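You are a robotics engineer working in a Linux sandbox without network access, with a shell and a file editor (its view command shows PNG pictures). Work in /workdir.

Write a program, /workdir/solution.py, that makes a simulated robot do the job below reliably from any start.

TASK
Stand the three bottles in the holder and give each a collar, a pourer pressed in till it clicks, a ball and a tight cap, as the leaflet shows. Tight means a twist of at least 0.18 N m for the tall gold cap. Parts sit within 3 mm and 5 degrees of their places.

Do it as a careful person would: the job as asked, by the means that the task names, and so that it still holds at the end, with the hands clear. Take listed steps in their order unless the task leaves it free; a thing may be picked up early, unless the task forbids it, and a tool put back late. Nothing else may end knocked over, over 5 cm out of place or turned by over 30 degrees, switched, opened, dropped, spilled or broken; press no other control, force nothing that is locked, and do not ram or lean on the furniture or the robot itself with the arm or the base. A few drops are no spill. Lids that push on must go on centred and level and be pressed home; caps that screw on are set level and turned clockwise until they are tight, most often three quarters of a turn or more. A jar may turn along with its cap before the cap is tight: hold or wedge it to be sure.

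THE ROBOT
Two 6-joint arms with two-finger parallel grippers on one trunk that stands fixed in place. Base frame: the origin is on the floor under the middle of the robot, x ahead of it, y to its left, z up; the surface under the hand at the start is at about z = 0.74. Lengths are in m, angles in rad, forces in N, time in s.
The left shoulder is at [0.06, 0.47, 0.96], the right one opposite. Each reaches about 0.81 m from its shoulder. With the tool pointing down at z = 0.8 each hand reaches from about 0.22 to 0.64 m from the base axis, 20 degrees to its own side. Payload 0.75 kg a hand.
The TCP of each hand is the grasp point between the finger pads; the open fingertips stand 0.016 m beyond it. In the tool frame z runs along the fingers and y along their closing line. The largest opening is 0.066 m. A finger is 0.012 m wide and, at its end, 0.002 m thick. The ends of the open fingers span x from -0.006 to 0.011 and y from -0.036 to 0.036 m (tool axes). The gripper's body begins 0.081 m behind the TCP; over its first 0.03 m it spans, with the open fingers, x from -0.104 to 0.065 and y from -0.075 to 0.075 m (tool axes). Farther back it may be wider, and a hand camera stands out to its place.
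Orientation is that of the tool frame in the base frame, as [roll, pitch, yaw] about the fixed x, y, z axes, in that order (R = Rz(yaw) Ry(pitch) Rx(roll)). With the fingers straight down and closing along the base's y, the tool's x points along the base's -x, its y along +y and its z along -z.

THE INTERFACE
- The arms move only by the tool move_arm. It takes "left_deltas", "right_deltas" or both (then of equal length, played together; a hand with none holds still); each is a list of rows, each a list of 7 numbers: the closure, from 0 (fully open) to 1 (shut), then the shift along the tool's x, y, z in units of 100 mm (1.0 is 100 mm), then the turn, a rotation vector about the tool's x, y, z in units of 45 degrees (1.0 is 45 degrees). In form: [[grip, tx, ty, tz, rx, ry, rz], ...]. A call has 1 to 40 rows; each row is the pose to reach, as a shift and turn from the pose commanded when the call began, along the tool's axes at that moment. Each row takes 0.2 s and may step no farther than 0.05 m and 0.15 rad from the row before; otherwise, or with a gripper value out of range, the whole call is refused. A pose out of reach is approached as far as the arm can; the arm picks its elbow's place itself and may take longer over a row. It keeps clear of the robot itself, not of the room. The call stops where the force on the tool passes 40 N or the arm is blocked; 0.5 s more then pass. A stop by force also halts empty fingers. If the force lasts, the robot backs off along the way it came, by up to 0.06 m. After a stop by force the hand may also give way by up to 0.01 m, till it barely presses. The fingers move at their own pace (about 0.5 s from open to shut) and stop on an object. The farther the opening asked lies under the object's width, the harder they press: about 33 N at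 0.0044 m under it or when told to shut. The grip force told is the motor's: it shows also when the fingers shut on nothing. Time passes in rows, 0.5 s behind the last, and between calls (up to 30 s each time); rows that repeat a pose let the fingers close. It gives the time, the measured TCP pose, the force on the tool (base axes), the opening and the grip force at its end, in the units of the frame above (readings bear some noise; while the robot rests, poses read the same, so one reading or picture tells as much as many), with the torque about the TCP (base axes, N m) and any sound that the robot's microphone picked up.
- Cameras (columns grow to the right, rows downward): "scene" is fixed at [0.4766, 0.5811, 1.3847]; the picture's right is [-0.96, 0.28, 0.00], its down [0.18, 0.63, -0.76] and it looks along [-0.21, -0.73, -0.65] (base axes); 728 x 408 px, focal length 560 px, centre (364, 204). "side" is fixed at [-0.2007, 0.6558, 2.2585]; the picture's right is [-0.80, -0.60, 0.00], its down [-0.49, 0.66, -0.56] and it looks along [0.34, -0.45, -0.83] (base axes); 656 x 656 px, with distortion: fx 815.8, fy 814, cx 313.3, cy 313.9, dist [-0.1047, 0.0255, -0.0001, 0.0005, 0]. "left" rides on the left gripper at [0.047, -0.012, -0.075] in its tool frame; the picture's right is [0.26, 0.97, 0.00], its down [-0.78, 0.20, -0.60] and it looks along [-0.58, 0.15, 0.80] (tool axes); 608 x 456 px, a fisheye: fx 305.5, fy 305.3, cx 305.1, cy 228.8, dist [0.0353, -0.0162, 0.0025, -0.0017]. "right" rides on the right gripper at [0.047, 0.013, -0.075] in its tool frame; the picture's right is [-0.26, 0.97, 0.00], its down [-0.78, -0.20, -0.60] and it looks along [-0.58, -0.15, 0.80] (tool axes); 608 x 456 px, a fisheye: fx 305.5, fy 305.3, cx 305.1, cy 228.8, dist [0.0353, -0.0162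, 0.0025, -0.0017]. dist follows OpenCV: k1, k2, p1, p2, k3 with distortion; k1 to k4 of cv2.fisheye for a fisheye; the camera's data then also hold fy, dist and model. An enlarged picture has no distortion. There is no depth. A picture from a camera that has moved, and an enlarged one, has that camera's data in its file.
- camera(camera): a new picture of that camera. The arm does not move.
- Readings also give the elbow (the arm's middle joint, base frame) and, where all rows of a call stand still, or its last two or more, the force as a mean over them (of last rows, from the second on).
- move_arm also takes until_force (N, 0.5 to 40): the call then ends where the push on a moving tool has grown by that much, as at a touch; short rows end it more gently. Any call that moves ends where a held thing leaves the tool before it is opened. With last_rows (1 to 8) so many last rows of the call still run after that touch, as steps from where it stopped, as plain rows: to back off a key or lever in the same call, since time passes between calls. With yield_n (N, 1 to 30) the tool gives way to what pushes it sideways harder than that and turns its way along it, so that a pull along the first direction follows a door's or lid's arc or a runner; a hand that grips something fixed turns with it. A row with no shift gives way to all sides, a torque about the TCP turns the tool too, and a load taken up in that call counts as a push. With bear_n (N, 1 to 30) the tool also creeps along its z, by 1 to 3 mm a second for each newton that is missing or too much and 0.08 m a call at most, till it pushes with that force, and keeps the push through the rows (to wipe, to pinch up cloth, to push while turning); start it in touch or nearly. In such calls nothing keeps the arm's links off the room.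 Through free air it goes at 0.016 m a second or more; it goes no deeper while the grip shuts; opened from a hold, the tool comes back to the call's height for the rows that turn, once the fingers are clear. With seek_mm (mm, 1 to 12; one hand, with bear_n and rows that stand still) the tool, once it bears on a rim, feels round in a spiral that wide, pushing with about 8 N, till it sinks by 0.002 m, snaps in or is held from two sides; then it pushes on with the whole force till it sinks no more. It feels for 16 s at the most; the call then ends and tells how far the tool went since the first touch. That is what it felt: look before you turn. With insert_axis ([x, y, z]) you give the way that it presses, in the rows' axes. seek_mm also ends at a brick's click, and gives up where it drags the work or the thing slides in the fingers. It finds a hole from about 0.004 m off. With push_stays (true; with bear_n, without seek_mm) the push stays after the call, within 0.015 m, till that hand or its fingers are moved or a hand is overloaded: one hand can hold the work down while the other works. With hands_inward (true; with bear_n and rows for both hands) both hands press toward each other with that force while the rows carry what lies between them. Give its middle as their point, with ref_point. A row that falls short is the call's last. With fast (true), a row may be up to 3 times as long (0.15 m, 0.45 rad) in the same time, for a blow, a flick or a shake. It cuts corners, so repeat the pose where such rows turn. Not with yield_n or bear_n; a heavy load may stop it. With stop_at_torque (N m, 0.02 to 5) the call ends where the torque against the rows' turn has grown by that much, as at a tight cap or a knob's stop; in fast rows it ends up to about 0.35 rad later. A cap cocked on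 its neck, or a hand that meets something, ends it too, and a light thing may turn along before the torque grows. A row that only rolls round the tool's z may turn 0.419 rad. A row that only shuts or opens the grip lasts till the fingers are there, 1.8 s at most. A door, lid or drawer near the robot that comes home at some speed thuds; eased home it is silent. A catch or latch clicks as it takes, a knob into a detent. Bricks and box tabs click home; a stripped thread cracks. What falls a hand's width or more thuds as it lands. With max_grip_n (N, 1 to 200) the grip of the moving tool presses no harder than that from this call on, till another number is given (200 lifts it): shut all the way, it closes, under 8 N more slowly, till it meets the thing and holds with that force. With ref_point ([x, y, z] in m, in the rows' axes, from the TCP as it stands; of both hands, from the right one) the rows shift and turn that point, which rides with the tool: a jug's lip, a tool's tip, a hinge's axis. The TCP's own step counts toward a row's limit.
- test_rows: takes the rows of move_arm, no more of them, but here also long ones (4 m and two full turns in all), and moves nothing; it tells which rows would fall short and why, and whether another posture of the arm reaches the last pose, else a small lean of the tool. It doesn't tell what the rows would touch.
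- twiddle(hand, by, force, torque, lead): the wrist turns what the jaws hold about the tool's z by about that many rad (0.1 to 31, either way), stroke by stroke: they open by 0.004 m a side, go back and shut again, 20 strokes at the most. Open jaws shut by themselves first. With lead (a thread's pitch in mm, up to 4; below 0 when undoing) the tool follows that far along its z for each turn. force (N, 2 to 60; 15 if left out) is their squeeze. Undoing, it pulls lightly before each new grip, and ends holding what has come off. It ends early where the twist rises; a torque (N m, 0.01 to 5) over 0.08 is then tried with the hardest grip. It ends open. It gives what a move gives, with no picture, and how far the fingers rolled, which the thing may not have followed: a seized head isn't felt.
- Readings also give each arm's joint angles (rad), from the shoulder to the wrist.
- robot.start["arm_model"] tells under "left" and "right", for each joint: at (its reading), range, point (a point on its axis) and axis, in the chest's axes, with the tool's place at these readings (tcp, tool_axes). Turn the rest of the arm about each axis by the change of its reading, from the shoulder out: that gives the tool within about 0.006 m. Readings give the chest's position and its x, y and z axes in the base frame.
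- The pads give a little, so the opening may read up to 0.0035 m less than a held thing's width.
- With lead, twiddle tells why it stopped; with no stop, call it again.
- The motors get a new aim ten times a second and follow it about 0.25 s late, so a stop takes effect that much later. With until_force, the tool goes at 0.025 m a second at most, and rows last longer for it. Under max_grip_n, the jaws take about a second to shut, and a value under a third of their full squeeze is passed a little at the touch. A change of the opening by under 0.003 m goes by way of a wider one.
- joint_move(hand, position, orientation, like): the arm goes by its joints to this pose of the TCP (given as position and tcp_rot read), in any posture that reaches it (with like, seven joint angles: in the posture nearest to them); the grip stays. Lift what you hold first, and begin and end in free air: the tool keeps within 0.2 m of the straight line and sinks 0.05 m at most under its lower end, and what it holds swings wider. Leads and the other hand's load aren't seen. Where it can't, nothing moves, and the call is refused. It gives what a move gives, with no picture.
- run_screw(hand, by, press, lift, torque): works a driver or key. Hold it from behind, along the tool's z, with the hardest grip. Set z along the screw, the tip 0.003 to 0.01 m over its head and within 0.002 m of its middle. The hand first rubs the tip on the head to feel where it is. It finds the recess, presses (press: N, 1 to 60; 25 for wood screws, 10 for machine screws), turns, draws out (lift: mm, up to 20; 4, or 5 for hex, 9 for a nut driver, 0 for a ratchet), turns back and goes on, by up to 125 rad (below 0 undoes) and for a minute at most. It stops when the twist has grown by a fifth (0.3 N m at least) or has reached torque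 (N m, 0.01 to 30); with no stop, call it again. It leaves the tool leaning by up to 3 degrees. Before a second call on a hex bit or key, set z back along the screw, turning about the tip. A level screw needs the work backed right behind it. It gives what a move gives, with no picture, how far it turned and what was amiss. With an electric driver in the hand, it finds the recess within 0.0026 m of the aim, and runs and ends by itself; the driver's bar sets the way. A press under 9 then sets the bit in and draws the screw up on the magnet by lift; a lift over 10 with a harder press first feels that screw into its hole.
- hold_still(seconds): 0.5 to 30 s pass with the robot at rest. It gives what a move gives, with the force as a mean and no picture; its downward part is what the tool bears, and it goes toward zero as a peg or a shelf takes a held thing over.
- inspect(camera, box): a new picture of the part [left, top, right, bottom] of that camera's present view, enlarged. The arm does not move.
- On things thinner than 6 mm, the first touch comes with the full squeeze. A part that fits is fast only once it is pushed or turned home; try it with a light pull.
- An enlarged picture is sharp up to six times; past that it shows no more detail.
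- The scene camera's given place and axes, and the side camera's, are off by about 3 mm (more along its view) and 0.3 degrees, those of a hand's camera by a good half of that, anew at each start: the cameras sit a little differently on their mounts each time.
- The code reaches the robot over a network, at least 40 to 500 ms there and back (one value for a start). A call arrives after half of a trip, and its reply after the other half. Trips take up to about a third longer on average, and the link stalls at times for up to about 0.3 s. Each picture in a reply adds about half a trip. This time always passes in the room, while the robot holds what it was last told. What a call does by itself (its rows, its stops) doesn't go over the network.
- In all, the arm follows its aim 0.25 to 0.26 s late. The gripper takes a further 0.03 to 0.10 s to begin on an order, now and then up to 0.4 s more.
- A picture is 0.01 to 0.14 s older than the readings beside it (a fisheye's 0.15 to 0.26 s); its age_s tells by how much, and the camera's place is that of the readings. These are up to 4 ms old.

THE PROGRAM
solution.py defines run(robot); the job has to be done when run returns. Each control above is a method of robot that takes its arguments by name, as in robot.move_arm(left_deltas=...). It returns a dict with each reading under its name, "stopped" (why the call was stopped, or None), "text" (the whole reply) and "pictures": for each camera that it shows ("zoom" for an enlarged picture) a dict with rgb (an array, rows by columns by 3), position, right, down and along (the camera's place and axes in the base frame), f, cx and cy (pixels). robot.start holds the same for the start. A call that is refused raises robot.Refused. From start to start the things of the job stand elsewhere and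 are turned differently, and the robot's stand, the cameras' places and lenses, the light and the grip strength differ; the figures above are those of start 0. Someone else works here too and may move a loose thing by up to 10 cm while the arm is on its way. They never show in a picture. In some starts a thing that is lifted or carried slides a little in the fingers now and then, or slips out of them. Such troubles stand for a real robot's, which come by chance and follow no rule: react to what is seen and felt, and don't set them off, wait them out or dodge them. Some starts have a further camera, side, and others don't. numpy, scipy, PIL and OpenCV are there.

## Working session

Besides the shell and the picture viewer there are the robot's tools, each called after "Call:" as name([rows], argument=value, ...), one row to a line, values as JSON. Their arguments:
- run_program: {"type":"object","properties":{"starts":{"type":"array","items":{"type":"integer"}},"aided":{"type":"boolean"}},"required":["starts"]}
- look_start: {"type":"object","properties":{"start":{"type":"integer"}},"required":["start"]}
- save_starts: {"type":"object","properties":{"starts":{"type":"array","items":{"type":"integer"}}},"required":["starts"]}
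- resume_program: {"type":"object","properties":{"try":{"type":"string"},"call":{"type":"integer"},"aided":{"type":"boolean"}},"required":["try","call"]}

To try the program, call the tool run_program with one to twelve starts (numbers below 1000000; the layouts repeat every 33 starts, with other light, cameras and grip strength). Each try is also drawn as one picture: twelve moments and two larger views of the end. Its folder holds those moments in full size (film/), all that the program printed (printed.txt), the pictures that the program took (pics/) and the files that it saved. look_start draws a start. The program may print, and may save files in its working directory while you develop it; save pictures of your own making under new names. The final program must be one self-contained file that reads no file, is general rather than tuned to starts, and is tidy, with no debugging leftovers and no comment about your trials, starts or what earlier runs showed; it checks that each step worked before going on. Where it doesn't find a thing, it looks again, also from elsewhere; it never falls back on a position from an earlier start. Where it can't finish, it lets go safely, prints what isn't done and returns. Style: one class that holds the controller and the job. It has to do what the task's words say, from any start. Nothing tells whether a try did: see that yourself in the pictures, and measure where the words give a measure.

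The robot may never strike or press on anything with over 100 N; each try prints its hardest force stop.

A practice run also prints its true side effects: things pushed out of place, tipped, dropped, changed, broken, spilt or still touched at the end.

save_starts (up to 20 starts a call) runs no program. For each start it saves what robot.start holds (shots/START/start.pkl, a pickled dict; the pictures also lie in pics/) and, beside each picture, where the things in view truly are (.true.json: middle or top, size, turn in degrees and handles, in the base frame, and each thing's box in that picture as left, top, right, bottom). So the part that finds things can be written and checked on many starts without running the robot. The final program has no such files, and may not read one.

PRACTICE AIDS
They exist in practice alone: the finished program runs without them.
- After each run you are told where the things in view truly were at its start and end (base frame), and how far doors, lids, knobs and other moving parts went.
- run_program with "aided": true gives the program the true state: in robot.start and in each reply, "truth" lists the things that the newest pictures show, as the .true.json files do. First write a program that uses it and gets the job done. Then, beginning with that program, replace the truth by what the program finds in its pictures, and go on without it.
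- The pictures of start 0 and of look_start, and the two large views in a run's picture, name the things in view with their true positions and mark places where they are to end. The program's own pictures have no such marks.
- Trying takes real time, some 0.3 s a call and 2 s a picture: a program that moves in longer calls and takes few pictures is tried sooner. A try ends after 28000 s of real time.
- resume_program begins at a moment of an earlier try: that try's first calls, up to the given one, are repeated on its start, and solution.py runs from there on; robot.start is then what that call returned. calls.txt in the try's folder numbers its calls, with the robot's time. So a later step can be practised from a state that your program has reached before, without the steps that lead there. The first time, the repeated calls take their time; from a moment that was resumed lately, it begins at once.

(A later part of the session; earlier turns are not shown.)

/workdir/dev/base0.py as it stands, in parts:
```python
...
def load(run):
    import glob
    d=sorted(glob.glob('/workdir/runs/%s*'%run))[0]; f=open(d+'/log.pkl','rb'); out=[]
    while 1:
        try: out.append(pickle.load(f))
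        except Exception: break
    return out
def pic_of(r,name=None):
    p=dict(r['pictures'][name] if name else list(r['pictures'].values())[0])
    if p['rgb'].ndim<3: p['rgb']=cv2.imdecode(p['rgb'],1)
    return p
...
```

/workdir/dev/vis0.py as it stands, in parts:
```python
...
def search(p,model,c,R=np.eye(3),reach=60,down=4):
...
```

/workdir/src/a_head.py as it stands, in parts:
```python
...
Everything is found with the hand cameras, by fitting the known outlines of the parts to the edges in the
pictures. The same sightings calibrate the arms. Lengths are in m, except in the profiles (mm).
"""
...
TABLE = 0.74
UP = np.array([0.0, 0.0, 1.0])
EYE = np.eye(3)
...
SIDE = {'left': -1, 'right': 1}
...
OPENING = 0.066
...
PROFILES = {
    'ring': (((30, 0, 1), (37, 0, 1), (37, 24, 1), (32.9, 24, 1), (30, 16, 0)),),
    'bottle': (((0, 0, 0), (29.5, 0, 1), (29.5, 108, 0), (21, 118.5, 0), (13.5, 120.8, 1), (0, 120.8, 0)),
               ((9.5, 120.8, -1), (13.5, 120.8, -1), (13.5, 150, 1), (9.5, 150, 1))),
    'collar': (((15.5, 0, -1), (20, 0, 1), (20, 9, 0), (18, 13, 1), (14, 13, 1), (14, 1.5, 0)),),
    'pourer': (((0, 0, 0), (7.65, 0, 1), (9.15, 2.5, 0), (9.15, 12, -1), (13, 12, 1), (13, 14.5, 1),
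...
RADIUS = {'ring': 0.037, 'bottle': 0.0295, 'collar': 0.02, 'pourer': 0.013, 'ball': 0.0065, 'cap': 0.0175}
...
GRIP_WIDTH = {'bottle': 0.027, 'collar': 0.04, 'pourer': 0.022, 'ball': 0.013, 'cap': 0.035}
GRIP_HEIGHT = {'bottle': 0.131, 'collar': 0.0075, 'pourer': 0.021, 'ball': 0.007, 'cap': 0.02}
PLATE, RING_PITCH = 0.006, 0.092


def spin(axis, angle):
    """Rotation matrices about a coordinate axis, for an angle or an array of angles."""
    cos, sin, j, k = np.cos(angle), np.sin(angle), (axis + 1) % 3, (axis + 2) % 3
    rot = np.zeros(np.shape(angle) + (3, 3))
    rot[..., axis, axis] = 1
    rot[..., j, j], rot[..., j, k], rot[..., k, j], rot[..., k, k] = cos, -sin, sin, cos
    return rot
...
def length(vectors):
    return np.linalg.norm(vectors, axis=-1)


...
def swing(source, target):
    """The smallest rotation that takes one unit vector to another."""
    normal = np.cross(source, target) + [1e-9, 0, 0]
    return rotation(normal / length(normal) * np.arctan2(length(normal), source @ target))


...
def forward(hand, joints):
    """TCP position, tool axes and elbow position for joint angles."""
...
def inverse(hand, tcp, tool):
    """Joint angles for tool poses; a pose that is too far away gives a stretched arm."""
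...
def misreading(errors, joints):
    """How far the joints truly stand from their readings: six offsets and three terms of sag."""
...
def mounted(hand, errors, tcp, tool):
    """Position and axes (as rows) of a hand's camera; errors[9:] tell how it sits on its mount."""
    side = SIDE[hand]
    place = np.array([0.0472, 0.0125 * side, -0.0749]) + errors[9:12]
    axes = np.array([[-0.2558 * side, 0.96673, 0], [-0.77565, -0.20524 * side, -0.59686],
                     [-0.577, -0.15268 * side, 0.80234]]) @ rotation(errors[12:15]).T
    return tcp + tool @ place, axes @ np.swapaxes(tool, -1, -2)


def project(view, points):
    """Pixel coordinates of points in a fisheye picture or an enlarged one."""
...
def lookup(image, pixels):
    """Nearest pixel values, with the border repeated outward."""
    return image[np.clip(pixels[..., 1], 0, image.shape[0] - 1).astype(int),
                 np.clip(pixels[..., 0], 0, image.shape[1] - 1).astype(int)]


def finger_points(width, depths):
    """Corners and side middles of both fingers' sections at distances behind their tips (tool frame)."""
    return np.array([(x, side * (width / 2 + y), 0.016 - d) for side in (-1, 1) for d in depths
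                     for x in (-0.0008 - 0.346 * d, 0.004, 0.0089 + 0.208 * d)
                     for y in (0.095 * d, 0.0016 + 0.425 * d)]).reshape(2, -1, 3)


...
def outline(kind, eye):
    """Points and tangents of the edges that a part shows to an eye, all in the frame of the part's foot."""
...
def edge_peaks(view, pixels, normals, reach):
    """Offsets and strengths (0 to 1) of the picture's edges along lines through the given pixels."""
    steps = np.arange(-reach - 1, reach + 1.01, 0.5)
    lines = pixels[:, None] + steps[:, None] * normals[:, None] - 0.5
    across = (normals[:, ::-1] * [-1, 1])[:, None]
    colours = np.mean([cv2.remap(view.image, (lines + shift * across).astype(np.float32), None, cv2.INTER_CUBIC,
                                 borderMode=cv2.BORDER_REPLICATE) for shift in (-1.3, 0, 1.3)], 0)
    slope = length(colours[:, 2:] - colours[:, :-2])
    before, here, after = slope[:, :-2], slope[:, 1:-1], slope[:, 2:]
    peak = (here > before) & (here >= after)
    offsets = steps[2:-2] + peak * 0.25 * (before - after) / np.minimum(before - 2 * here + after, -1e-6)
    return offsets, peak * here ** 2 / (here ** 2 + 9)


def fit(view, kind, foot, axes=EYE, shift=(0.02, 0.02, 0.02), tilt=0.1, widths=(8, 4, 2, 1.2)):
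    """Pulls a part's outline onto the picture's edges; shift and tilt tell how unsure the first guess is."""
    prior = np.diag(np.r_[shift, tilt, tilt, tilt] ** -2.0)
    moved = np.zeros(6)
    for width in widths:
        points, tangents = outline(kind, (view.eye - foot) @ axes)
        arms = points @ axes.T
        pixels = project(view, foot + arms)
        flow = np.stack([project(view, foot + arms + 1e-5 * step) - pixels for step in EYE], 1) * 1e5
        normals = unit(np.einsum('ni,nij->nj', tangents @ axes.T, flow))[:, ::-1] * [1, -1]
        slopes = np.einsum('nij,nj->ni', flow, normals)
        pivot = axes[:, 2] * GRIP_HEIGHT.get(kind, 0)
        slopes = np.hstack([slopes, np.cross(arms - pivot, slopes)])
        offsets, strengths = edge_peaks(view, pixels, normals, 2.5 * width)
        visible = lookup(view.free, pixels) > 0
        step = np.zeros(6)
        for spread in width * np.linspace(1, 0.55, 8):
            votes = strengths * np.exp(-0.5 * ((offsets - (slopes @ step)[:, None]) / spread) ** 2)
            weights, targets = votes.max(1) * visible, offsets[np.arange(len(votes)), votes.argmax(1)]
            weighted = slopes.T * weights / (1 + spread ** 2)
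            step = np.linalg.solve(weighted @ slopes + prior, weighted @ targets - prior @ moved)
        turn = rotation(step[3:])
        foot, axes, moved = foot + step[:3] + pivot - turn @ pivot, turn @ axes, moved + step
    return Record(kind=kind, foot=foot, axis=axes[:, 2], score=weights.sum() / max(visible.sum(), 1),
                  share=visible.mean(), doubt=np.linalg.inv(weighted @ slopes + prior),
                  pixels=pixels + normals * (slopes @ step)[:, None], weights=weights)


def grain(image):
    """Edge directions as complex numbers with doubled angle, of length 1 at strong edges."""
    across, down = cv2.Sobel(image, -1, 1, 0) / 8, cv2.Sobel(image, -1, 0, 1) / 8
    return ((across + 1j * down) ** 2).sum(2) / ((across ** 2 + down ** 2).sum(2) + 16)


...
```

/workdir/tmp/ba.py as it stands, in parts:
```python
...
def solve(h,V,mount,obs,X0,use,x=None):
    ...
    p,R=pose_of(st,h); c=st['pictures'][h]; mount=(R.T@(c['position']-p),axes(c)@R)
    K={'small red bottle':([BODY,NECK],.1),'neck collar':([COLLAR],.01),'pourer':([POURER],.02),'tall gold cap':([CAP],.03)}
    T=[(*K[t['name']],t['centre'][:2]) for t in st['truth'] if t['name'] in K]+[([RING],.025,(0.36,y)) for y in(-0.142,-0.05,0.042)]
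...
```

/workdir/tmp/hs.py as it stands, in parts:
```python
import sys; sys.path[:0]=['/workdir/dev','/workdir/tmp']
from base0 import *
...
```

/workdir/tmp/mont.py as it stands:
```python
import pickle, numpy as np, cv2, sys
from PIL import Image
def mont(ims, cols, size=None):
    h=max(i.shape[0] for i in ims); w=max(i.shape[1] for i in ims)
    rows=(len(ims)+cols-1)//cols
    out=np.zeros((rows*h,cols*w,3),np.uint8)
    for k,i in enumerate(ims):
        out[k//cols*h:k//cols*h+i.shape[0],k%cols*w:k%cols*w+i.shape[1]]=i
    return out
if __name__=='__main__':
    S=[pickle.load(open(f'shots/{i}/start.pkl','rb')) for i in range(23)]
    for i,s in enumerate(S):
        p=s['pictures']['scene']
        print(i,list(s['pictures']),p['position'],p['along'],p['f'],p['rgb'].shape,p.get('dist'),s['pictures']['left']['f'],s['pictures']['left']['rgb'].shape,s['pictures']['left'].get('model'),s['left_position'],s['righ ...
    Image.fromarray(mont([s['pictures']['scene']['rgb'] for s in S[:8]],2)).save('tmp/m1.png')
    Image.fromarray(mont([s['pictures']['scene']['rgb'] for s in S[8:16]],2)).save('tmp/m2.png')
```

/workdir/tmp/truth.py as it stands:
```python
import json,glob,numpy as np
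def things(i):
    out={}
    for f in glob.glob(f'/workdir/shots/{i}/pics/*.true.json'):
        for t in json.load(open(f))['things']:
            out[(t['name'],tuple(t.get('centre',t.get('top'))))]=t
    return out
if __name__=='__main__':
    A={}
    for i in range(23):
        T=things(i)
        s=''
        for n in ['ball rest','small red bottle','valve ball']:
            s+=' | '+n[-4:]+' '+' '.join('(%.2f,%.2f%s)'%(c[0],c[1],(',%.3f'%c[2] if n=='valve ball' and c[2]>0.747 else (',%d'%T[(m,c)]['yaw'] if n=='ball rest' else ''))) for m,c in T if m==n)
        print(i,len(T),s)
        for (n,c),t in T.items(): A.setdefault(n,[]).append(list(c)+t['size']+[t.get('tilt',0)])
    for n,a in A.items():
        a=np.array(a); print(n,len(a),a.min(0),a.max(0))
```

View /workdir/tmp/m1.png

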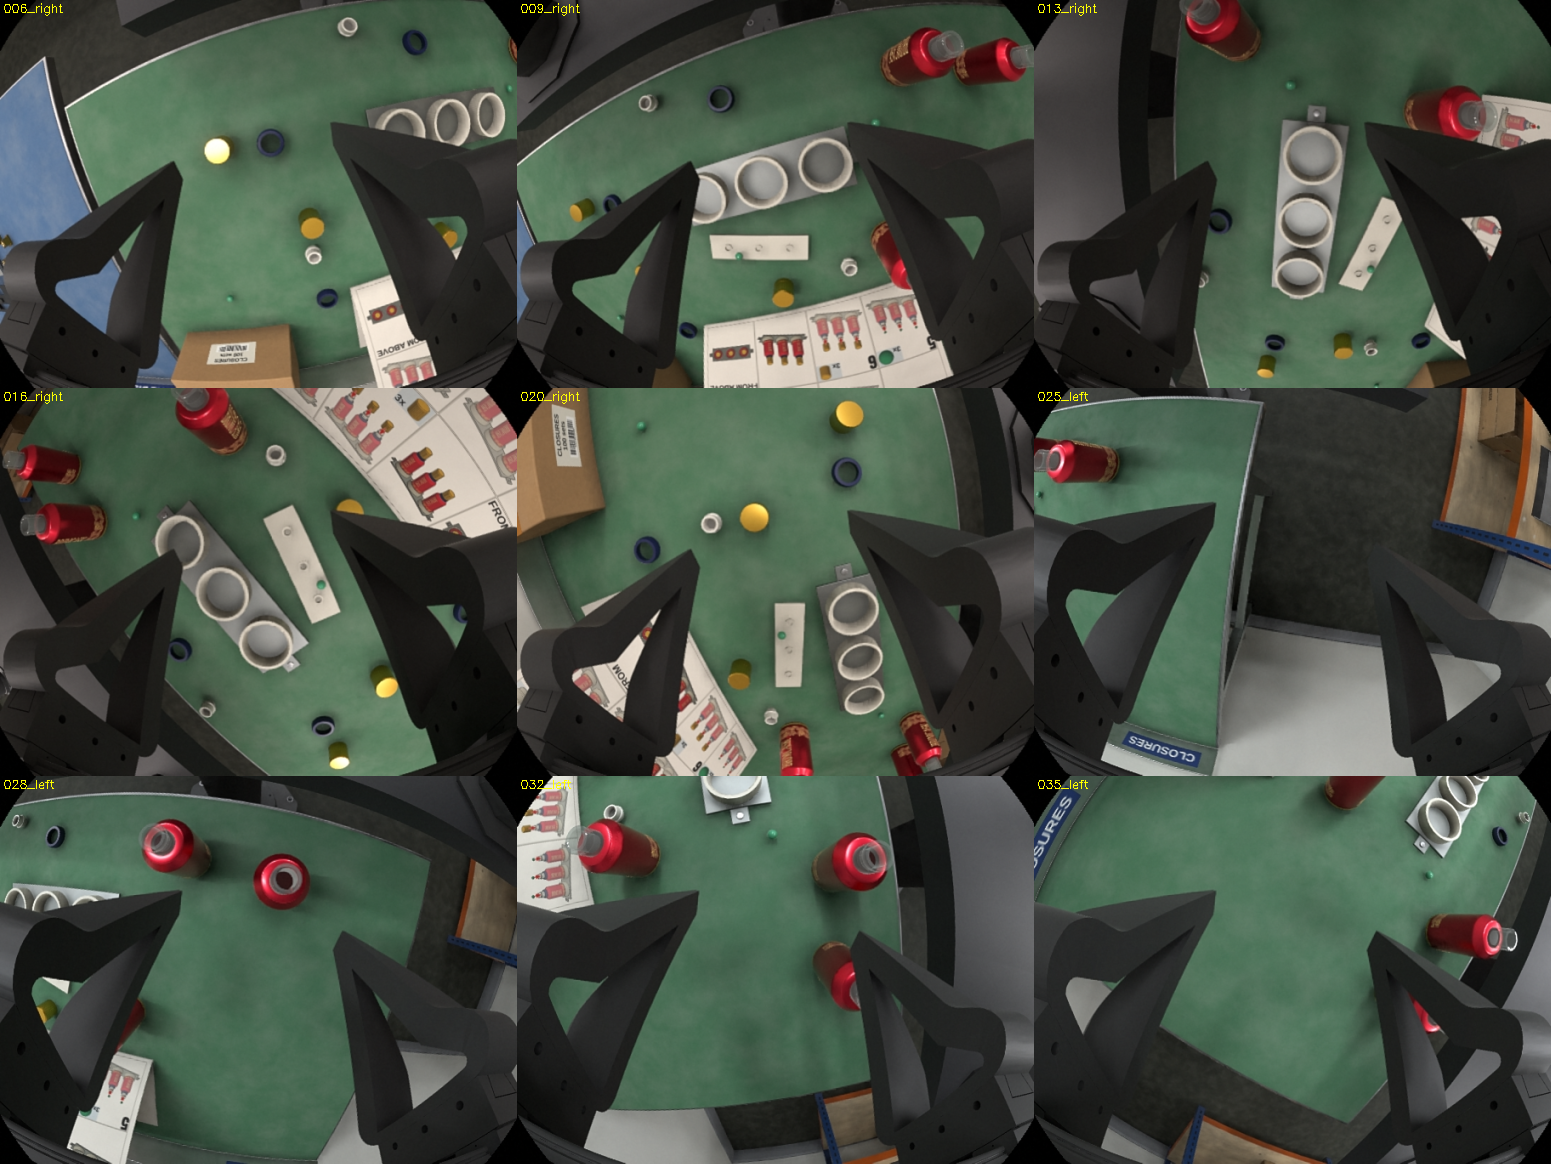

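```bash
cd /workdir; export OMP_NUM_THREADS=1; sed -i 's/0.0125 \* side, -0.0749\]/0.0125 * side, 0.00045 * side - 0.07485]/' src/a_head.py
cat > src/b_see.py <<'E'


def cover(view, points, image, value, margin=0):
    """Paints the area that the convex hull of some points takes up in a view."""
    hull = cv2.convexHull(np.round(project(view, points) - 0.5).astype(np.int32))
    cv2.fillConvexPoly(image, hull, value)
    if margin:
        cv2.polylines(image, [hull], True, value, 2 * margin)
    return image


def shell(part):
    """Points all round the surface of a part."""
    if part.kind == 'ball':
        corners = [RADIUS['ball'] * np.array([np.sin(a), 0, 1 - np.cos(a)]) for a in np.linspace(0.2, 2.94, 6)]
    else:
        corners = [(r / 1e3, 0, z / 1e3) for profile in PROFILES[part.kind] for r, z, _ in profile if r]
    points = np.einsum('nij,mj->nmi', spin(2, np.arange(16) * np.pi / 8), corners).reshape(-1, 3)
    return part.foot + points @ swing(UP, part.axis).T


def colours_of(image):
    """For the mat and for each kind of part, which pixels could be showing it."""
    hue, purity, light = np.moveaxis(cv2.cvtColor(image / 255, cv2.COLOR_RGB2HSV), -1, 0)
    green = (hue > 80) & (hue < 178) & (purity > 0.13) & (light > 0.14)
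    pale = (purity < 0.25) & (light > 0.28)
    return {'mat': green, 'ball': green, 'ring': pale, 'pourer': pale,
            'bottle': ((hue > 330) | (hue < 15)) & (purity > 0.4),
            'collar': (hue > 195) & (hue < 275) & (purity > 0.15),
            'cap': (hue > 25) & (hue < 80) & (purity > 0.45) | (image[..., :2].min(2) > 235)}


def judge(view, part):
    """Adds to a fitted part how much of its area in the picture has its colour."""
    area = cover(view, shell(part), np.zeros_like(view.free), 1) & view.free
    part.colour = view.colours[part.kind][area > 0].sum() / max(area.sum(), 1)
    return part


def candidates(view, kind, reach=0.45, cell=0.0015):
    """Places on the table where the picture shows the rims of a standing part, or a ball's spot of colour."""
    level = TABLE + (PLATE if kind == 'ring' else 0)
    ticks = np.arange(-reach, reach, cell)
    grid = np.stack(np.broadcast_arrays(view.eye[0] + ticks, view.eye[1] + ticks[:, None], level), -1)
    height, radii = RIMS[kind]
    pixels = (project(view, grid + height * UP) - 0.5).astype(np.float32)
    plan = cv2.remap(view.image, pixels, None, cv2.INTER_LINEAR)
    free = cv2.remap(view.free, pixels, None, cv2.INTER_NEAREST)
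    if kind == 'ball':
        green = (plan[..., 1] - plan[..., 0]) / (plan[..., 1] + 40)
        around = np.zeros((17, 17), np.uint8)
        cv2.circle(around, (8, 8), 8, 1)
        score = 6 * (cv2.GaussianBlur(green, (0, 0), 2) - cv2.dilate(cv2.GaussianBlur(green, (0, 0), 1), around)) * free
    else:
        ticks = np.arange(-28, 29) * cell
        offset = ticks + 1j * ticks[:, None]
        ring = sum(np.exp(-0.5 * ((abs(offset) - radius) / 0.001) ** 2) for radius in radii)
        ring = ring / ring.sum() * np.exp(2j * np.angle(offset))
        field = grain(plan) * free
        score = cv2.filter2D(field.real, -1, ring.real) + cv2.filter2D(field.imag, -1, ring.imag)
        tint = cv2.remap(view.colours[kind].astype(np.float32), pixels, None, cv2.INTER_LINEAR)
        score *= cv2.blur(tint, (int(1.8 * RADIUS[kind] / cell) | 1,) * 2) > 0.6 * COLOUR_SHARE[kind]
    peaks = (score >= cv2.dilate(score, np.ones((21, 21), np.uint8))) & (score > 0.25)
    return grid[peaks][np.argsort(-score[peaks])[:7]]


def detect(view, kinds, tilt=0.01):
    """All standing parts of these kinds that a view shows well."""
    found = []
    for kind in kinds:
        for foot in candidates(view, kind):
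            doubt = 0.002 + tilt * length(foot - view.eye)
            part = judge(view, fit(view, kind, foot, shift=(0.02, 0.02, doubt), tilt=tilt, widths=(3, 1.8, 1.1)))
            if part.score > GOOD_FIT[kind] and part.share > 0.75 and part.colour > COLOUR_SHARE[kind]:
                found.append(part)
    found.sort(key=lambda part: -RADIUS[part.kind] * part.score)
    kept, taken = [], np.zeros_like(view.free)
    for part in found:
        if not lookup(taken, project(view, middle_of(part))):
            kept.append(part)
            cover(view, shell(part), taken, int(part.kind != 'ring'))
    return kept


def middle_of(part):
    """The point on a part's axis at which it is held."""
    return part.foot + part.axis * GRIP_HEIGHT[part.kind]


def spread_of(view, part):
    """Covariance of a fitted part's position, with room for what the fit cannot know."""
    ray = middle_of(part) - view.eye
    return 2 * part.doubt[:3, :3] + (0.0002 ** 2 + 0.0015 ** 2 * ray @ ray) * EYE + 0.008 ** 2 * np.outer(ray, ray)
E
python - <<'E'
s=open('/workdir/src/a_head.py').read()
s=s.replace("GRIP_HEIGHT = {'bottle'","GRIP_HEIGHT = {'ring': 0.02, 'bottle'").replace("GRIP_HEIGHT.get(kind, 0)","GRIP_HEIGHT.get(kind, 0)")
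s=s.replace("PLATE, RING_PITCH = 0.006, 0.092\n","""PLATE, RING_PITCH = 0.006, 0.092

# Recognition: height and radii of the rims seen from above, least share of colour, least share of matched outline.
RIMS = {'ring': (0.024, (0.033, 0.037)), 'bottle': (0.108, (0.0295,)), 'collar': (0.012, (0.014, 0.0195)),
        'pourer': (0.027, (0.0085, 0.0115)), 'ball': (0.0065, ()), 'cap': (0.0375, (0.017,))}
COLOUR_SHARE = {'ring': 0.4, 'bottle': 0.35, 'collar': 0.12, 'pourer': 0.4, 'ball': 0.5, 'cap': 0.5}
GOOD_FIT = {'ring': 0.3, 'bottle': 0.3, 'collar': 0.3, 'pourer': 0.3, 'ball': 0.2, 'cap': 0.3}
ERROR_SIZES = np.r_[0.015, 0.03, 0.03, [0.05] * 3, [0.02] * 3, [0.0002] * 3, [0.003] * 3]
""")
open('/workdir/src/a_head.py','w').write(s)
E
cat > src/c_job.py <<'E'


class Job:
    """The controller of both arms and the assembly job."""

    def __init__(self, robot):
        self.robot, self.reply = robot, robot.start
        self.arms = {hand: Record(errors=np.zeros(15), mount=np.zeros(15), command=None, aim=None, width=OPENING,
                                  drag=np.zeros((2, 6)), load=None) for hand in SIDE}
        self.sightings, self.parts, self.rings = [], [], []
        for hand, arm in self.arms.items():
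            view = self.view_of(hand, robot.start['pictures'][hand])
            view.eye, view.axes = mounted(hand, arm.errors, np.zeros(3), EYE)
            view.free[:] = 1
            fingers = fit(view, 'fingers', np.zeros(3), shift=[0.003] * 3, tilt=1e-6)
            if fingers.score > 0.5:
                arm.errors[9:12] = arm.mount[9:12] = -fingers.foot

    # Seeing

    def true_pose(self, hand, joints, errors=None):
        errors = self.arms[hand].errors if errors is None else errors
        return forward(hand, joints + misreading(errors, joints))[:2]

    def view_of(self, hand, picture):
        """A hand's picture, prepared for fitting, with the fingers masked out."""
        place, axes = mounted(hand, np.zeros(15), np.zeros(3), EYE)
        tool = Rotation.from_matrix(np.transpose([picture['right'], picture['down'], picture['along']]) @ axes)
        view = Record(hand=hand, joints=inverse(hand, picture['position'] - tool.apply(place), tool.as_matrix()),
                      image=cv2.GaussianBlur(picture['rgb'].astype(np.float32), (0, 0), 0.7),
                      focal=np.array([picture['f'], picture['fy']]), centre=np.array([picture['cx'], picture['cy']]),
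                      fisheye=picture['dist'], free=np.zeros(picture['rgb'].shape[:2], np.uint8))
        view.colours = colours_of(view.image)
        view.free[4:-4, 4:-4] = cv2.erode((view.image.max(2) > 6).astype(np.uint8), np.ones((5, 5)))[4:-4, 4:-4]
        view.eye, view.axes = mounted(hand, self.arms[hand].errors, np.zeros(3), EYE)
        for depths in ((0, 0.02, 0.04), (0.04, 0.06, 0.08)):
            for finger in finger_points(self.reply[hand + '_gripper_width'], depths):
                cover(view, finger, view.free, 0, 2 if depths[0] == 0 else 12)
        return self.located(view)

    def located(self, view):
        """Gives a view the camera's place that follows from the present calibration."""
        view.tcp, view.tool = self.true_pose(view.hand, view.joints)
        view.eye, view.axes = mounted(view.hand, self.arms[view.hand].errors, view.tcp, view.tool)
        return view

    def sighting(self, view, seen, level, mark):
        """A fitted part as a measurement in the camera's frame; sightings of one mark show the same place."""
        return Record(hand=view.hand, joints=view.joints, point=view.axes @ (middle_of(seen) - view.eye), mark=mark,
                      whiten=np.linalg.cholesky(np.linalg.inv(spread_of(view, seen))).T, kind=seen.kind,
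                      level=level + GRIP_HEIGHT[seen.kind], seen=seen)

    def calibrate(self):
        """Finds the errors of both arms that make all sightings agree with each other and with the table."""
        hands, joints, points, whiten, levels, marks = (np.array([getattr(s, name) for s in self.sightings]) for name
                                                        in ('hand', 'joints', 'point', 'whiten', 'level', 'mark'))
        marks = np.unique(marks, return_inverse=True)[1]
        members = (marks == np.arange(marks.max() + 1)[:, None]).astype(float)

        def misfit(unknowns, trust):
            places = -np.outer(levels, UP)
            for (hand, arm), scaled in zip(self.arms.items(), unknowns.reshape(2, -1)):
                errors, own = arm.mount + scaled * ERROR_SIZES, hands == hand
                eyes, axes = mounted(hand, errors, *self.true_pose(hand, joints[own], errors))
                places[own] += eyes + np.einsum('nij,ni->nj', axes, points[own])
            weights = np.einsum('n,nki,nkj->nij', trust ** 2, whiten, whiten)[:, :2]
            means = np.linalg.solve(np.tensordot(members, weights[..., :2], 1),
                                    np.tensordot(members, weights @ places[..., None], 1))
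            places[:, :2] -= means[marks, :, 0]
            return (whiten @ places[..., None])[..., 0] * trust[:, None]

        unknowns = np.concatenate([(arm.errors - arm.mount) / ERROR_SIZES for arm in self.arms.values()])
        trust, steps = np.ones(len(hands)), np.eye(len(unknowns))
        for _ in range(5):
            sizes = length(misfit(unknowns, trust)) / trust
            trust = 1 / np.hypot(1, sizes / max(2.0, 1.5 * np.median(sizes)))
            left = misfit(unknowns, trust).ravel()
            slopes = np.array([misfit(unknowns + 1e-4 * step, trust).ravel() - left for step in steps]) * 1e4
            unknowns = unknowns - np.linalg.solve(slopes @ slopes.T + steps, slopes @ left + unknowns)
        for arm, scaled in zip(self.arms.values(), unknowns.reshape(2, -1)):
            arm.errors = arm.mount + scaled * ERROR_SIZES
        return sizes

    def interpret(self, views):
        """Calibrates the arms on the parts that several views have in common, and lists those parts."""
        for tilt, gate, kinds in ((0.05, 0, LANDMARKS), (0.02, 0.03, LANDMARKS), (0.005, 0.012, RIMS)):
            self.sightings, groups = [], []
            for view in views:
                for seen in detect(self.located(view), kinds, tilt):
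                    level = TABLE + PLATE * (seen.kind == 'ring')
                    foot = resting(view, seen, level, 0.0005)
                    mark = next((i for i, group in enumerate(groups) if group.kind == seen.kind
                                 and length(group.foot - foot) < gate), len(groups))
                    if mark == len(groups):
                        groups.append(Record(kind=seen.kind, foot=foot, axis=UP, mark=mark, sights=[]))
                    groups[mark].sights.append((view, seen))
                    if seen.kind != 'ball':
                        self.sightings.append(self.sighting(view, seen, level, mark))
            sizes = self.calibrate()
        return groups, sizes
E
cat >> src/b_see.py <<'E'


def resting(view, part, level, doubt):
    """The foot of a fitted part, given that it should be at a known height."""
    spread = spread_of(view, part)
    foot = middle_of(part) - GRIP_HEIGHT[part.kind] * UP
    return foot + spread[2] * (level - foot[2]) / (spread[2, 2] + doubt ** 2)
E
sed -i "s/^ERROR_SIZES/LANDMARKS = ('ring', 'bottle', 'collar', 'pourer', 'cap')\nERROR_SIZES/" src/a_head.py
cat > dev/tools.py <<'E'
import sys,glob,pickle,types,time,os
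sys.path[:0]=['/workdir/dev','/workdir/tmp']
import numpy as np, cv2
from PIL import Image
from base0 import load,pic_of
from mont import mont
from truth import things
np.set_printoptions(precision=3,suppress=True,linewidth=200)
SRC=''.join(open(f).read() for f in sorted(glob.glob('/workdir/src/*.py')))
open('/workdir/tmp/sol_src.py','w').write(SRC)
import sol_src as S
from sol_src import *
NAMES={'small red bottle':'bottle','neck collar':'collar','pourer':'pourer','valve ball':'ball','tall gold cap':'cap'}
class Fake:
    class Refused(Exception): pass
    def __init__(s,L):
        s.start=dict(L[0][3]); s.start['pictures']={c:pic_of(s.start,c) for c in s.start['pictures']}
def dots(im,parts,label=True):
    for f in parts:
        for u,w in zip(f.pixels,f.weights):
            if 0<=u[0]<im.shape[1] and 0<=u[1]<im.shape[0]: im[int(u[1]),int(u[0])]=(0,255,255) if w>0.3 else (255,0,255)
        if label: cv2.putText(im,'%s %.2f'%(f.kind[:2],f.score),tuple(int(a) for a in f.pixels.min(0)),0,.35,(255,255,0))
    return im
def save(ims,cols,name='m1'): Image.fromarray(mont(ims,cols)).save('/workdir/tmp/%s.png'%name)
E
cat > tmp/sv.py <<'E'
import sys; sys.path.insert(0,'/workdir/dev')
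from tools import *
for i in map(int,sys.argv[1:]):
    L=load('010_start%d/'%i); job=Job(Fake(L)); t=time.time()
    V=[job.view_of(kw['camera'],pic_of(r)) for n,name,kw,r in L if name=='camera']
    G,sizes=job.interpret(V); print('START',i,'t %.1f'%(time.time()-t),'sizes',np.percentile(sizes,[50,90,100]))
    for h,a in job.arms.items(): print(h,np.round(a.errors*1e3,1))
    T=[(NAMES[n],np.array(c)) for n,c in things(i) if n in NAMES]; used=set(); st={}; E=[]
    for g in G:
        d=[(length(g.foot[:2]-c[:2]),j) for j,(k,c) in enumerate(T) if k==g.kind]; ok=min(d)[0]<.02 if d else len(g.sights)>2
        if ok:
            st.setdefault(g.kind,[]).append(g)
            if d: used.add(min(d)[1]); E.append(g.foot[:2]-T[min(d)[1]][1][:2])
        else: print('  false',g.kind,g.foot[:2],len(g.sights),np.round([(s.score,s.colour,s.foot[2]) for v,s in g.sights],2).tolist())
    print('  missed',[T[j] for j in range(len(T)) if j not in used],'err',np.mean(E,0)*1e3,np.std(E,0)*1e3,[g.foot[:2] for g in st['ring']])
    for k,gs in st.items():
        A=np.array([(s.score,s.colour,(s.foot[2]-.74-.006*(k=='ring'))/(v.eye[2]-middle_of(s)[2])*100) for g in gs for v,s in g.sights]); print('  ',k,[len(g.sights) for g in gs],'min',A.min(0)[:2],'med',np.median(A,0),A[:,2].std().round(2))
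E
python tmp/sv.py 0 3
```

```text
Traceback (most recent call last):
  File "/workdir/tmp/sv.py", line 4, in <module>
    L=load('010_start%d/'%i); job=Job(Fake(L)); t=time.time()
  File "/workdir/dev/base0.py", line 49, in load
    d=sorted(glob.glob('/workdir/runs/%s*'%run))[0]; f=open(d+'/log.pkl','rb'); out=[]
                                                       ~~~~^^^^^^^^^^^^^^^^^^^
NotADirectoryError: [Errno 20] Not a directory: '/workdir/runs/010_start0/calls.txt/log.pkl'
```

```bash
cd /workdir; export OMP_NUM_THREADS=1; sed -i "s#010_start%d/'#010_start%d'#" tmp/sv.py; python tmp/sv.py 0 3
```

```text
START 0 t 20.3 sizes [ 0.728  5.221 17.669]
left [ 25.1   7.5 -31.5 -71.7  -7.8  15.2   6.8  -6.6  -9.4   0.1  -0.1  -0.4  -2.7   1.2  -0.4]
right [-25.2  23.4 -23.8  21.2  18.3  31.3 -30.5 -11.4  -2.3   1.1  -0.8   0.    3.5   2.3  -0.1]
  false ring [ 0.699 -0.522] 1 [[0.42, 0.63, 0.74]]
  false ring [ 0.366 -0.079] 1 [[0.41, 0.96, 0.75]]
  false ring [ 0.702 -0.491] 1 [[0.37, 0.6, 0.74]]
  false pourer [ 0.713 -0.496] 1 [[0.52, 0.98, 0.74]]
  false pourer [ 0.734 -0.482] 1 [[0.49, 0.95, 0.74]]
  false pourer [ 0.728 -0.541] 1 [[0.46, 0.95, 0.74]]
  false cap [ 0.787 -0.653] 1 [[0.34, 0.72, 0.74]]
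  false pourer [ 0.367 -0.213] 1 [[0.41, 0.91, 0.74]]
  false pourer [ 0.69  -0.512] 1 [[0.4, 0.5, 0.74]]
  false pourer [ 0.686 -0.531] 1 [[0.39, 0.45, 0.75]]
  false ring [ 0.679 -0.063] 1 [[0.37, 0.63, 0.75]]
  false pourer [ 0.664 -0.229] 1 [[0.43, 0.41, 0.74]]
  false pourer [ 0.368 -0.195] 3 [[0.39, 1.0, 0.74], [0.37, 0.99, 0.74], [0.47, 0.95, 0.74]]
  false pourer [ 0.662 -0.164] 1 [[0.36, 0.56, 0.74]]
  false pourer [ 0.699 -0.006] 1 [[0.35, 0.6, 0.74]]
  false pourer [ 0.495 -0.036] 2 [[0.34, 1.0, 0.73], [0.31, 1.0, 0.74]]
  false pourer [ 0.494 -0.133] 1 [[0.32, 1.0, 0.74]]
  false ring [ 0.774 -0.238] 1 [[0.3, 0.69, 0.75]]
  false pourer [ 0.875 -0.246] 1 [[0.41, 0.8, 0.73]]
  false pourer [ 0.639 -0.218] 1 [[0.38, 0.47, 0.74]]
  false pourer [ 0.642 -0.187] 2 [[0.36, 0.48, 0.74], [0.51, 0.59, 0.73]]
  false ring [ 0.854 -0.743] 1 [[0.34, 0.46, 0.75]]
  false pourer [ 0.646 -0.159] 1 [[0.48, 0.46, 0.74]]
  false collar [ 0.898 -0.755] 1 [[0.3, 0.84, 0.74]]
  false pourer [ 0.648 -0.133] 1 [[0.46, 0.42, 0.73]]
  false cap [ 0.729 -0.66 ] 1 [[0.32, 0.81, 0.74]]
  false cap [ 0.709 -0.504] 1 [[0.3, 0.55, 0.74]]
  false ring [ 0.366 -0.124] 1 [[0.4, 0.91, 0.74]]
  false ring [0.673 0.13 ] 1 [[0.38, 0.79, 0.75]]
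  false ring [0.668 0.091] 1 [[0.38, 0.79, 0.75]]
  false pourer [0.37  0.091] 1 [[0.41, 0.95, 0.74]]
  false pourer [0.798 0.16 ] 1 [[0.36, 0.98, 0.74]]
  false pourer [0.79 0.08] 1 [[0.33, 1.0, 0.74]]
  false ring [ 0.66 -0.01] 1 [[0.38, 0.78, 0.75]]
  false ring [ 0.368 -0.039] 1 [[0.37, 0.97, 0.74]]
  false pourer [ 0.707 -0.028] 1 [[0.33, 0.65, 0.74]]
  false pourer [0.717 0.004] 1 [[0.32, 0.65, 0.74]]
  false pourer [ 0.772 -0.021] 1 [[0.3, 1.0, 0.74]]
  false ring [0.653 0.093] 1 [[0.32, 0.77, 0.74]]
  false collar [0.909 0.371] 1 [[0.34, 0.8, 0.74]]
  false pourer [ 0.125 -0.055] 1 [[0.44, 0.41, 0.75]]
  false pourer [0.386 0.1  ] 1 [[0.36, 0.57, 0.74]]
  false ring [0.377 0.063] 1 [[0.42, 0.62, 0.74]]
  false collar [0.916 0.427] 1 [[0.48, 0.78, 0.74]]
  false collar [0.914 0.453] 1 [[0.43, 0.79, 0.74]]
  false collar [0.914 0.497] 1 [[0.39, 0.81, 0.74]]
  false pourer [0.38  0.111] 1 [[0.42, 0.47, 0.73]]
  false pourer [0.757 0.038] 1 [[0.38, 0.99, 0.74]]
  false pourer [0.346 0.091] 1 [[0.38, 0.46, 0.74]]
  missed [] err [ 6.989 -3.924] [3.485 5.249] [array([ 0.368, -0.146]), array([0.371, 0.039]), array([ 0.368, -0.053])]
   ring [5, 6, 5] min [0.644 0.559] med [0.726 0.908 0.696] 0.62
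   collar [4, 3, 3, 1, 2] min [0.36 0.23] med [ 0.781  0.446 -0.715] 0.85
   cap [3, 3, 3] min [0.823 0.907] med [ 0.848  0.926 -0.028] 0.38
   pourer [4, 4, 4] min [0.523 0.85 ] med [0.622 0.981 0.722] 0.72
   ball [4, 2, 4, 1] min [0.395 1.   ] med [0.581 1.    0.015] 0.21
   bottle [3, 3, 4] min [0.497 0.448] med [ 0.594  0.587 -0.242] 0.65
START 3 t 18.1 sizes [ 0.673  2.328 13.6  ]
left [-18.9   4.3 -22.5  45.4 -23.6 -68.9  -2.8   0.2   0.8  -0.7   0.1  -0.3   0.2  -0.5   0.1]
right [-21.2  -0.6 -10.3  35.4 -23.7  20.6   2.8  -6.2 -10.4   2.1   2.7  -1.9  -0.2  -0.4  -0.3]
  false ring [ 0.766 -0.685] 1 [[0.5, 0.7, 0.74]]
  false pourer [ 0.753 -0.669] 1 [[0.56, 0.55, 0.74]]
  false pourer [ 0.779 -0.659] 1 [[0.54, 1.0, 0.74]]
  false collar [ 0.113 -0.844] 1 [[0.31, 0.73, 0.74]]
  false pourer [ 0.751 -0.686] 1 [[0.42, 0.56, 0.74]]
  false ring [ 0.727 -0.392] 1 [[0.32, 0.82, 0.75]]
  false pourer [ 0.745 -0.344] 1 [[0.45, 0.49, 0.73]]
  false pourer [ 0.746 -0.397] 1 [[0.38, 0.53, 0.74]]
  false pourer [ 0.766 -0.18 ] 1 [[0.37, 0.6, 0.74]]
  false pourer [ 0.774 -0.15 ] 1 [[0.37, 0.59, 0.74]]
  false pourer [ 0.526 -0.185] 1 [[0.33, 1.0, 0.74]]
  false ring [ 0.418 -0.292] 2 [[0.85, 0.82, 0.75], [0.84, 0.93, 0.75]]
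  false pourer [ 0.418 -0.056] 2 [[0.35, 0.76, 0.74], [0.41, 0.74, 0.74]]
  false pourer [ 0.387 -0.075] 1 [[0.32, 0.92, 0.74]]
  false pourer [ 0.527 -0.259] 1 [[0.31, 0.87, 0.74]]
  false ring [ 0.703 -0.164] 2 [[0.37, 0.71, 0.74], [0.42, 0.75, 0.75]]
  false pourer [ 0.429 -0.336] 1 [[0.42, 1.0, 0.74]]
  false ring [ 0.446 -0.289] 1 [[0.68, 1.0, 0.74]]
  false ring [ 0.445 -0.197] 1 [[0.66, 0.97, 0.74]]
  false ring [ 0.443 -0.104] 1 [[0.63, 0.99, 0.74]]
  false collar [ 0.419 -0.476] 1 [[0.82, 0.49, 0.73]]
  false collar [ 0.722 -0.444] 1 [[0.78, 0.62, 0.75]]
  false cap [ 0.643 -0.207] 1 [[0.75, 0.9, 0.75]]
  false cap [ 0.406 -0.544] 1 [[0.69, 0.92, 0.73]]
  false cap [ 0.544 -0.448] 1 [[0.63, 0.91, 0.74]]
  false pourer [ 0.605 -0.454] 1 [[0.71, 1.0, 0.74]]
  false pourer [ 0.621 -0.084] 1 [[0.66, 1.0, 0.75]]
  false ball [ 0.558 -0.261] 1 [[0.95, 0.99, 0.74]]
  false pourer [ 0.449 -0.351] 1 [[0.44, 1.0, 0.74]]
  false cap [ 0.871 -0.571] 1 [[0.32, 1.0, 0.74]]
  false pourer [ 0.422 -0.12 ] 1 [[0.36, 0.92, 0.74]]
  false ball [ 0.675 -0.622] 1 [[0.43, 1.0, 0.74]]
  false collar [0.288 0.87 ] 1 [[0.34, 0.15, 0.74]]
  false cap [0.146 0.815] 1 [[0.36, 0.9, 0.74]]
  false pourer [ 0.403 -0.279] 1 [[0.39, 0.97, 0.74]]
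  false ring [ 0.708 -0.142] 1 [[0.45, 0.79, 0.74]]
  false ring [ 0.701 -0.068] 1 [[0.41, 0.76, 0.75]]
  false pourer [ 0.747 -0.163] 1 [[0.38, 0.83, 0.74]]
  false pourer [ 0.741 -0.191] 1 [[0.37, 0.82, 0.74]]
  false ring [ 0.428 -0.175] 1 [[0.45, 0.89, 0.75]]
  false collar [0.947 0.23 ] 1 [[0.5, 0.78, 0.73]]
  false collar [0.945 0.253] 1 [[0.43, 0.71, 0.74]]
  false collar [0.947 0.203] 1 [[0.38, 0.89, 0.74]]
  false pourer [ 0.423 -0.041] 1 [[0.45, 0.69, 0.74]]
  false bottle [0.33  0.047] 1 [[0.52, 0.72, 0.73]]
  missed [] err [ 8.371 -0.776] [1.397 1.486] [array([ 0.419, -0.107]), array([ 0.418, -0.2  ])]
   ring [5, 3] min [0.715 0.885] med [0.794 0.965 0.079] 0.2
   collar [6, 3, 2] min [0.349 0.316] med [ 0.754  0.499 -0.97 ] 0.72
   cap [2, 2, 1] min [0.771 0.807] med [0.845 0.904 0.175] 0.44
   pourer [3, 2, 3] min [0.576 0.758] med [0.652 0.975 0.118] 0.96
   ball [1, 5, 3] min [0.551 0.922] med [ 0.746  1.    -0.232] 0.17
   bottle [5, 4, 2] min [0.605 0.481] med [ 0.695  0.611 -1.012] 0.43
```

```bash
cd /workdir; export OMP_NUM_THREADS=1; cat > dev/ed.py <<'E'
def sub(f,*pairs):
    f='/workdir/'+f; s=open(f).read()
    for a,b in zip(pairs[::2],pairs[1::2]):
        assert s.count(a)==1,(s.count(a),a)
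        s=s.replace(a,b)
    open(f,'w').write(s)
def fun(f,name,new):
    """replace a def (top level or method) by new text"""
    import re
    f='/workdir/'+f; s=open(f).read(); m=re.search(r'^( *)def %s\('%name,s,re.M); ind=len(m.group(1))
    e=re.search(r'\n+(?= {0,%d}\S)'%ind,s[m.end():]); end=m.end()+e.start() if e else len(s.rstrip('\n'))
    if not new.strip(): s=s[:m.start()].rstrip('\n')+s[end:]
    else: s=s[:m.start()]+new.strip('\n')+s[end:]
    open(f,'w').write(s)
E
python - <<'E'
import sys; sys.path.insert(0,'dev')
from ed import *
sub('src/a_head.py',"    return offsets, peak * here ** 2 / (here ** 2 + 9)","""    skew = lookup(view.slant, lines[:, 2:-2] + 0.5) - np.arctan2(normals[:, 1], normals[:, 0])[:, None]
    return offsets, peak * here ** 2 / (here ** 2 + 9) * np.cos(skew) ** 10""")
sub('src/c_job.py',"view.colours = colours_of(view.image)","view.colours, view.slant = colours_of(view.image), np.angle(grain(view.image)) / 2")
fun('src/b_see.py','judge','''
def judge(view, part):
    """Adds to a fitted part how much of it has its colour, and how much of its surroundings is mat."""
    area, wider = (cover(view, shell(part), np.zeros_like(view.free), 1, margin) & view.free for margin in (0, 6))
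    part.colour = view.colours[part.kind][area > 0].sum() / max(area.sum(), 1)
    part.on_mat = view.colours['mat'][wider > area].sum() / max((wider > area).sum(), 1)
    return part
''')
sub('src/b_see.py',"""            if part.score > GOOD_FIT[kind] and part.share > 0.75 and part.colour > COLOUR_SHARE[kind]:
""","""            if (part.score > GOOD_FIT[kind] and part.share > 0.75 and part.colour > COLOUR_SHARE[kind]
                    and (part.on_mat > 0.25 or kind in ('ring', 'ball'))):
""")
fun('src/b_see.py','spread_of','''
def sighting(view, part, level, mark=None):
    """A fitted part as a measurement in the camera's frame; sightings with one mark are of the same place."""
    ray = middle_of(part) - view.eye
    spread = 2 * part.doubt[:3, :3] + (0.0002 ** 2 + 0.0015 ** 2 * ray @ ray) * EYE + 0.008 ** 2 * np.outer(ray, ray)
    return Record(hand=view.hand, joints=view.joints, point=view.axes @ ray, spread=spread, kind=part.kind,
                  level=level + GRIP_HEIGHT[part.kind], mark=mark, score=part.score, seen=part)
''')
fun('src/b_see.py','resting','')
fun('src/c_job.py','sighting','''
    def foot_of(self, sight, doubt=0.0003):
        """Where a sighted part stands, given that its height is known to within doubt."""
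        eye, axes = mounted(sight.hand, self.arms[sight.hand].errors, *self.true_pose(sight.hand, sight.joints))
        point = eye + sight.point @ axes
        point += sight.spread[2] * (sight.level - point[2]) / (sight.spread[2, 2] + doubt ** 2)
        return point - GRIP_HEIGHT[sight.kind] * UP
''')
sub('src/c_job.py',"""        hands, joints, points, whiten, levels, marks = (np.array([getattr(s, name) for s in self.sightings]) for name
                                                        in ('hand', 'joints', 'point', 'whiten', 'level', 'mark'))
""","""        hands, joints, points, spreads, levels, marks = (
            np.array([getattr(sight, name) for sight in self.sightings if sight.kind != 'ball'])
            for name in ('hand', 'joints', 'point', 'spread', 'level', 'mark'))
        whiten = np.linalg.inv(np.linalg.cholesky(spreads))
""")
fun('src/c_job.py','interpret','''
    def match(self, batches, gate, slip):
        """Groups the sightings of several views by place; each view may be off as a whole by up to slip."""
        groups = []
        for batch in sorted(batches, key=len, reverse=True):
            feet = [self.foot_of(sight) for sight in batch]
            gaps = np.array([np.zeros(3)] + [group.foot - foot for sight, foot in zip(batch, feet) for group in groups
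                                             if group.kind == sight.kind and length(group.foot - foot) < slip])
            shift = max(gaps, key=lambda gap: (length(gaps[1:] - gap) < gate).sum())
            for sight, foot in zip(batch, feet):
                group = next((group for group in groups if group.kind == sight.kind
                              and length(group.foot - foot - shift) < gate), None)
                if group is None:
                    group = Record(kind=sight.kind, foot=foot + shift, axis=UP, mark=len(groups), sights=[])
                    groups.append(group)
                group.sights.append(sight)
                sight.mark = group.mark
        self.sightings = sum(batches, [])
        self.sizes = self.calibrate()
        return groups

    def interpret(self, views):
        """Calibrates the arms on the parts that several views have in common, and lists those parts."""
        for tilt, rounds in ((0.05, ((0, 0), (0.02, 0.06), (0.015, 0.04))), (0.005, ((0.012, 0.02), (0.012, 0)))):
            batches = [[sighting(view, part, TABLE + PLATE * (part.kind == 'ring'))
                        for part in detect(self.located(view), RIMS, tilt)] for view in views]
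            for gate, slip in rounds:
                groups = self.match(batches, gate, slip)
        for group in groups:
            group.foot = np.median([self.foot_of(sight) for sight in group.sights], 0)
        return groups
''')
sub('src/a_head.py',"LANDMARKS = ('ring', 'bottle', 'collar', 'pourer', 'cap')\n","")
sub('tmp/sv.py',"G,sizes=job.interpret(V);","G=job.interpret(V); sizes=job.sizes;","for v,s in g.sights],2)","for s in [a.seen for a in g.sights]],2)","(s.score,s.colour,(s.foot[2]-.74-.006*(k=='ring'))/(v.eye[2]-middle_of(s)[2])*100) for g in gs for v,s in g.sights]","(s.score,s.colour,(s.foot[2]-.74-.006*(k=='ring'))*1000) for g in gs for s in [a.seen for a in g.sights]]")
E
python tmp/sv.py 0 3
```

```text
START 0 t 14.2 sizes [ 0.921  6.833 18.382]
left [ 24.1  10.6 -22.8 -69.5  -8.8  18.3  -6.8  -3.9   1.7   0.1  -0.1  -0.4  -1.6   1.9   0.3]
right [-20.7  22.7 -28.   19.5  21.5  32.3 -25.1 -10.7   3.1   1.1  -0.8   0.    2.7   3.6  -0.2]
  false ball [0.491 0.018] 1 [[0.27, 0.92, 0.74]]
  missed [] err [ 7.125 -2.856] [1.674 1.906] [array([0.369, 0.041]), array([ 0.368, -0.051]), array([ 0.367, -0.144])]
   ring [6, 5, 5] min [0.54  0.557] med [0.674 0.907 0.37 ] 0.94
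   collar [3, 4, 4] min [0.472 0.229] med [ 0.727  0.473 -2.782] 2.3
   bottle [4, 3, 4] min [0.373 0.447] med [ 0.489  0.599 -2.663] 2.14
   cap [3, 3, 3] min [0.783 0.907] med [0.811 0.925 0.576] 1.06
   pourer [4, 4, 4] min [0.307 0.753] med [0.524 0.981 2.823] 1.91
   ball [4, 3, 2] min [0.28 1.  ] med [0.333 1.    0.066] 0.37
START 3 t 12.5 sizes [ 0.884  2.103 10.598]
left [-19.1   1.1 -19.4  44.8 -25.4 -69.1  -1.9   1.    1.3  -0.7   0.1  -0.3   0.4   0.    0.1]
right [-20.1  -5.5 -11.8  33.8 -22.9  20.6  13.1  -6.4 -12.8   2.1   2.7  -1.9  -0.5  -0.1  -0.2]
  false ring [ 0.447 -0.29 ] 1 [[0.65, 1.0, 0.74]]
  false ring [ 0.447 -0.198] 1 [[0.63, 0.97, 0.74]]
  false ring [ 0.445 -0.105] 1 [[0.57, 0.99, 0.74]]
  false collar [ 0.42  -0.477] 1 [[0.78, 0.49, 0.73]]
  false collar [ 0.724 -0.446] 1 [[0.72, 0.63, 0.75]]
  false cap [ 0.407 -0.545] 1 [[0.69, 0.94, 0.74]]
  false cap [ 0.645 -0.209] 1 [[0.67, 0.9, 0.75]]
  false cap [ 0.546 -0.449] 1 [[0.62, 0.91, 0.74]]
  false pourer [ 0.606 -0.456] 1 [[0.63, 1.0, 0.74]]
  false pourer [ 0.624 -0.087] 1 [[0.48, 1.0, 0.75]]
  false ball [ 0.56  -0.263] 1 [[0.91, 0.99, 0.74]]
  false ball [ 0.41 -0.02] 1 [[0.42, 1.0, 0.74]]
  false ball [ 0.669 -0.629] 1 [[0.24, 1.0, 0.74]]
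  false ring [ 0.419 -0.293] 2 [[0.77, 0.82, 0.74], [0.76, 0.93, 0.74]]
  false bottle [0.332 0.048] 1 [[0.36, 0.7, 0.74]]
  missed [] err [10.325 -2.231] [1.407 1.818] [array([ 0.42 , -0.201]), array([ 0.42 , -0.108])]
   ring [3, 5] min [0.661 0.884] med [ 0.737  0.965 -0.516] 2.33
   bottle [2, 5, 4] min [0.438 0.481] med [ 0.529  0.608 -1.884] 3.03
   cap [2, 2, 1] min [0.726 0.813] med [0.762 0.902 1.456] 2.8
   collar [3, 2, 5] min [0.301 0.316] med [ 0.673  0.56  -3.032] 3.6
   pourer [2, 3, 3] min [0.418 0.746] med [0.527 0.968 1.394] 2.73
   ball [3, 5, 1] min [0.245 0.922] med [ 0.348  1.    -0.265] 0.42
```

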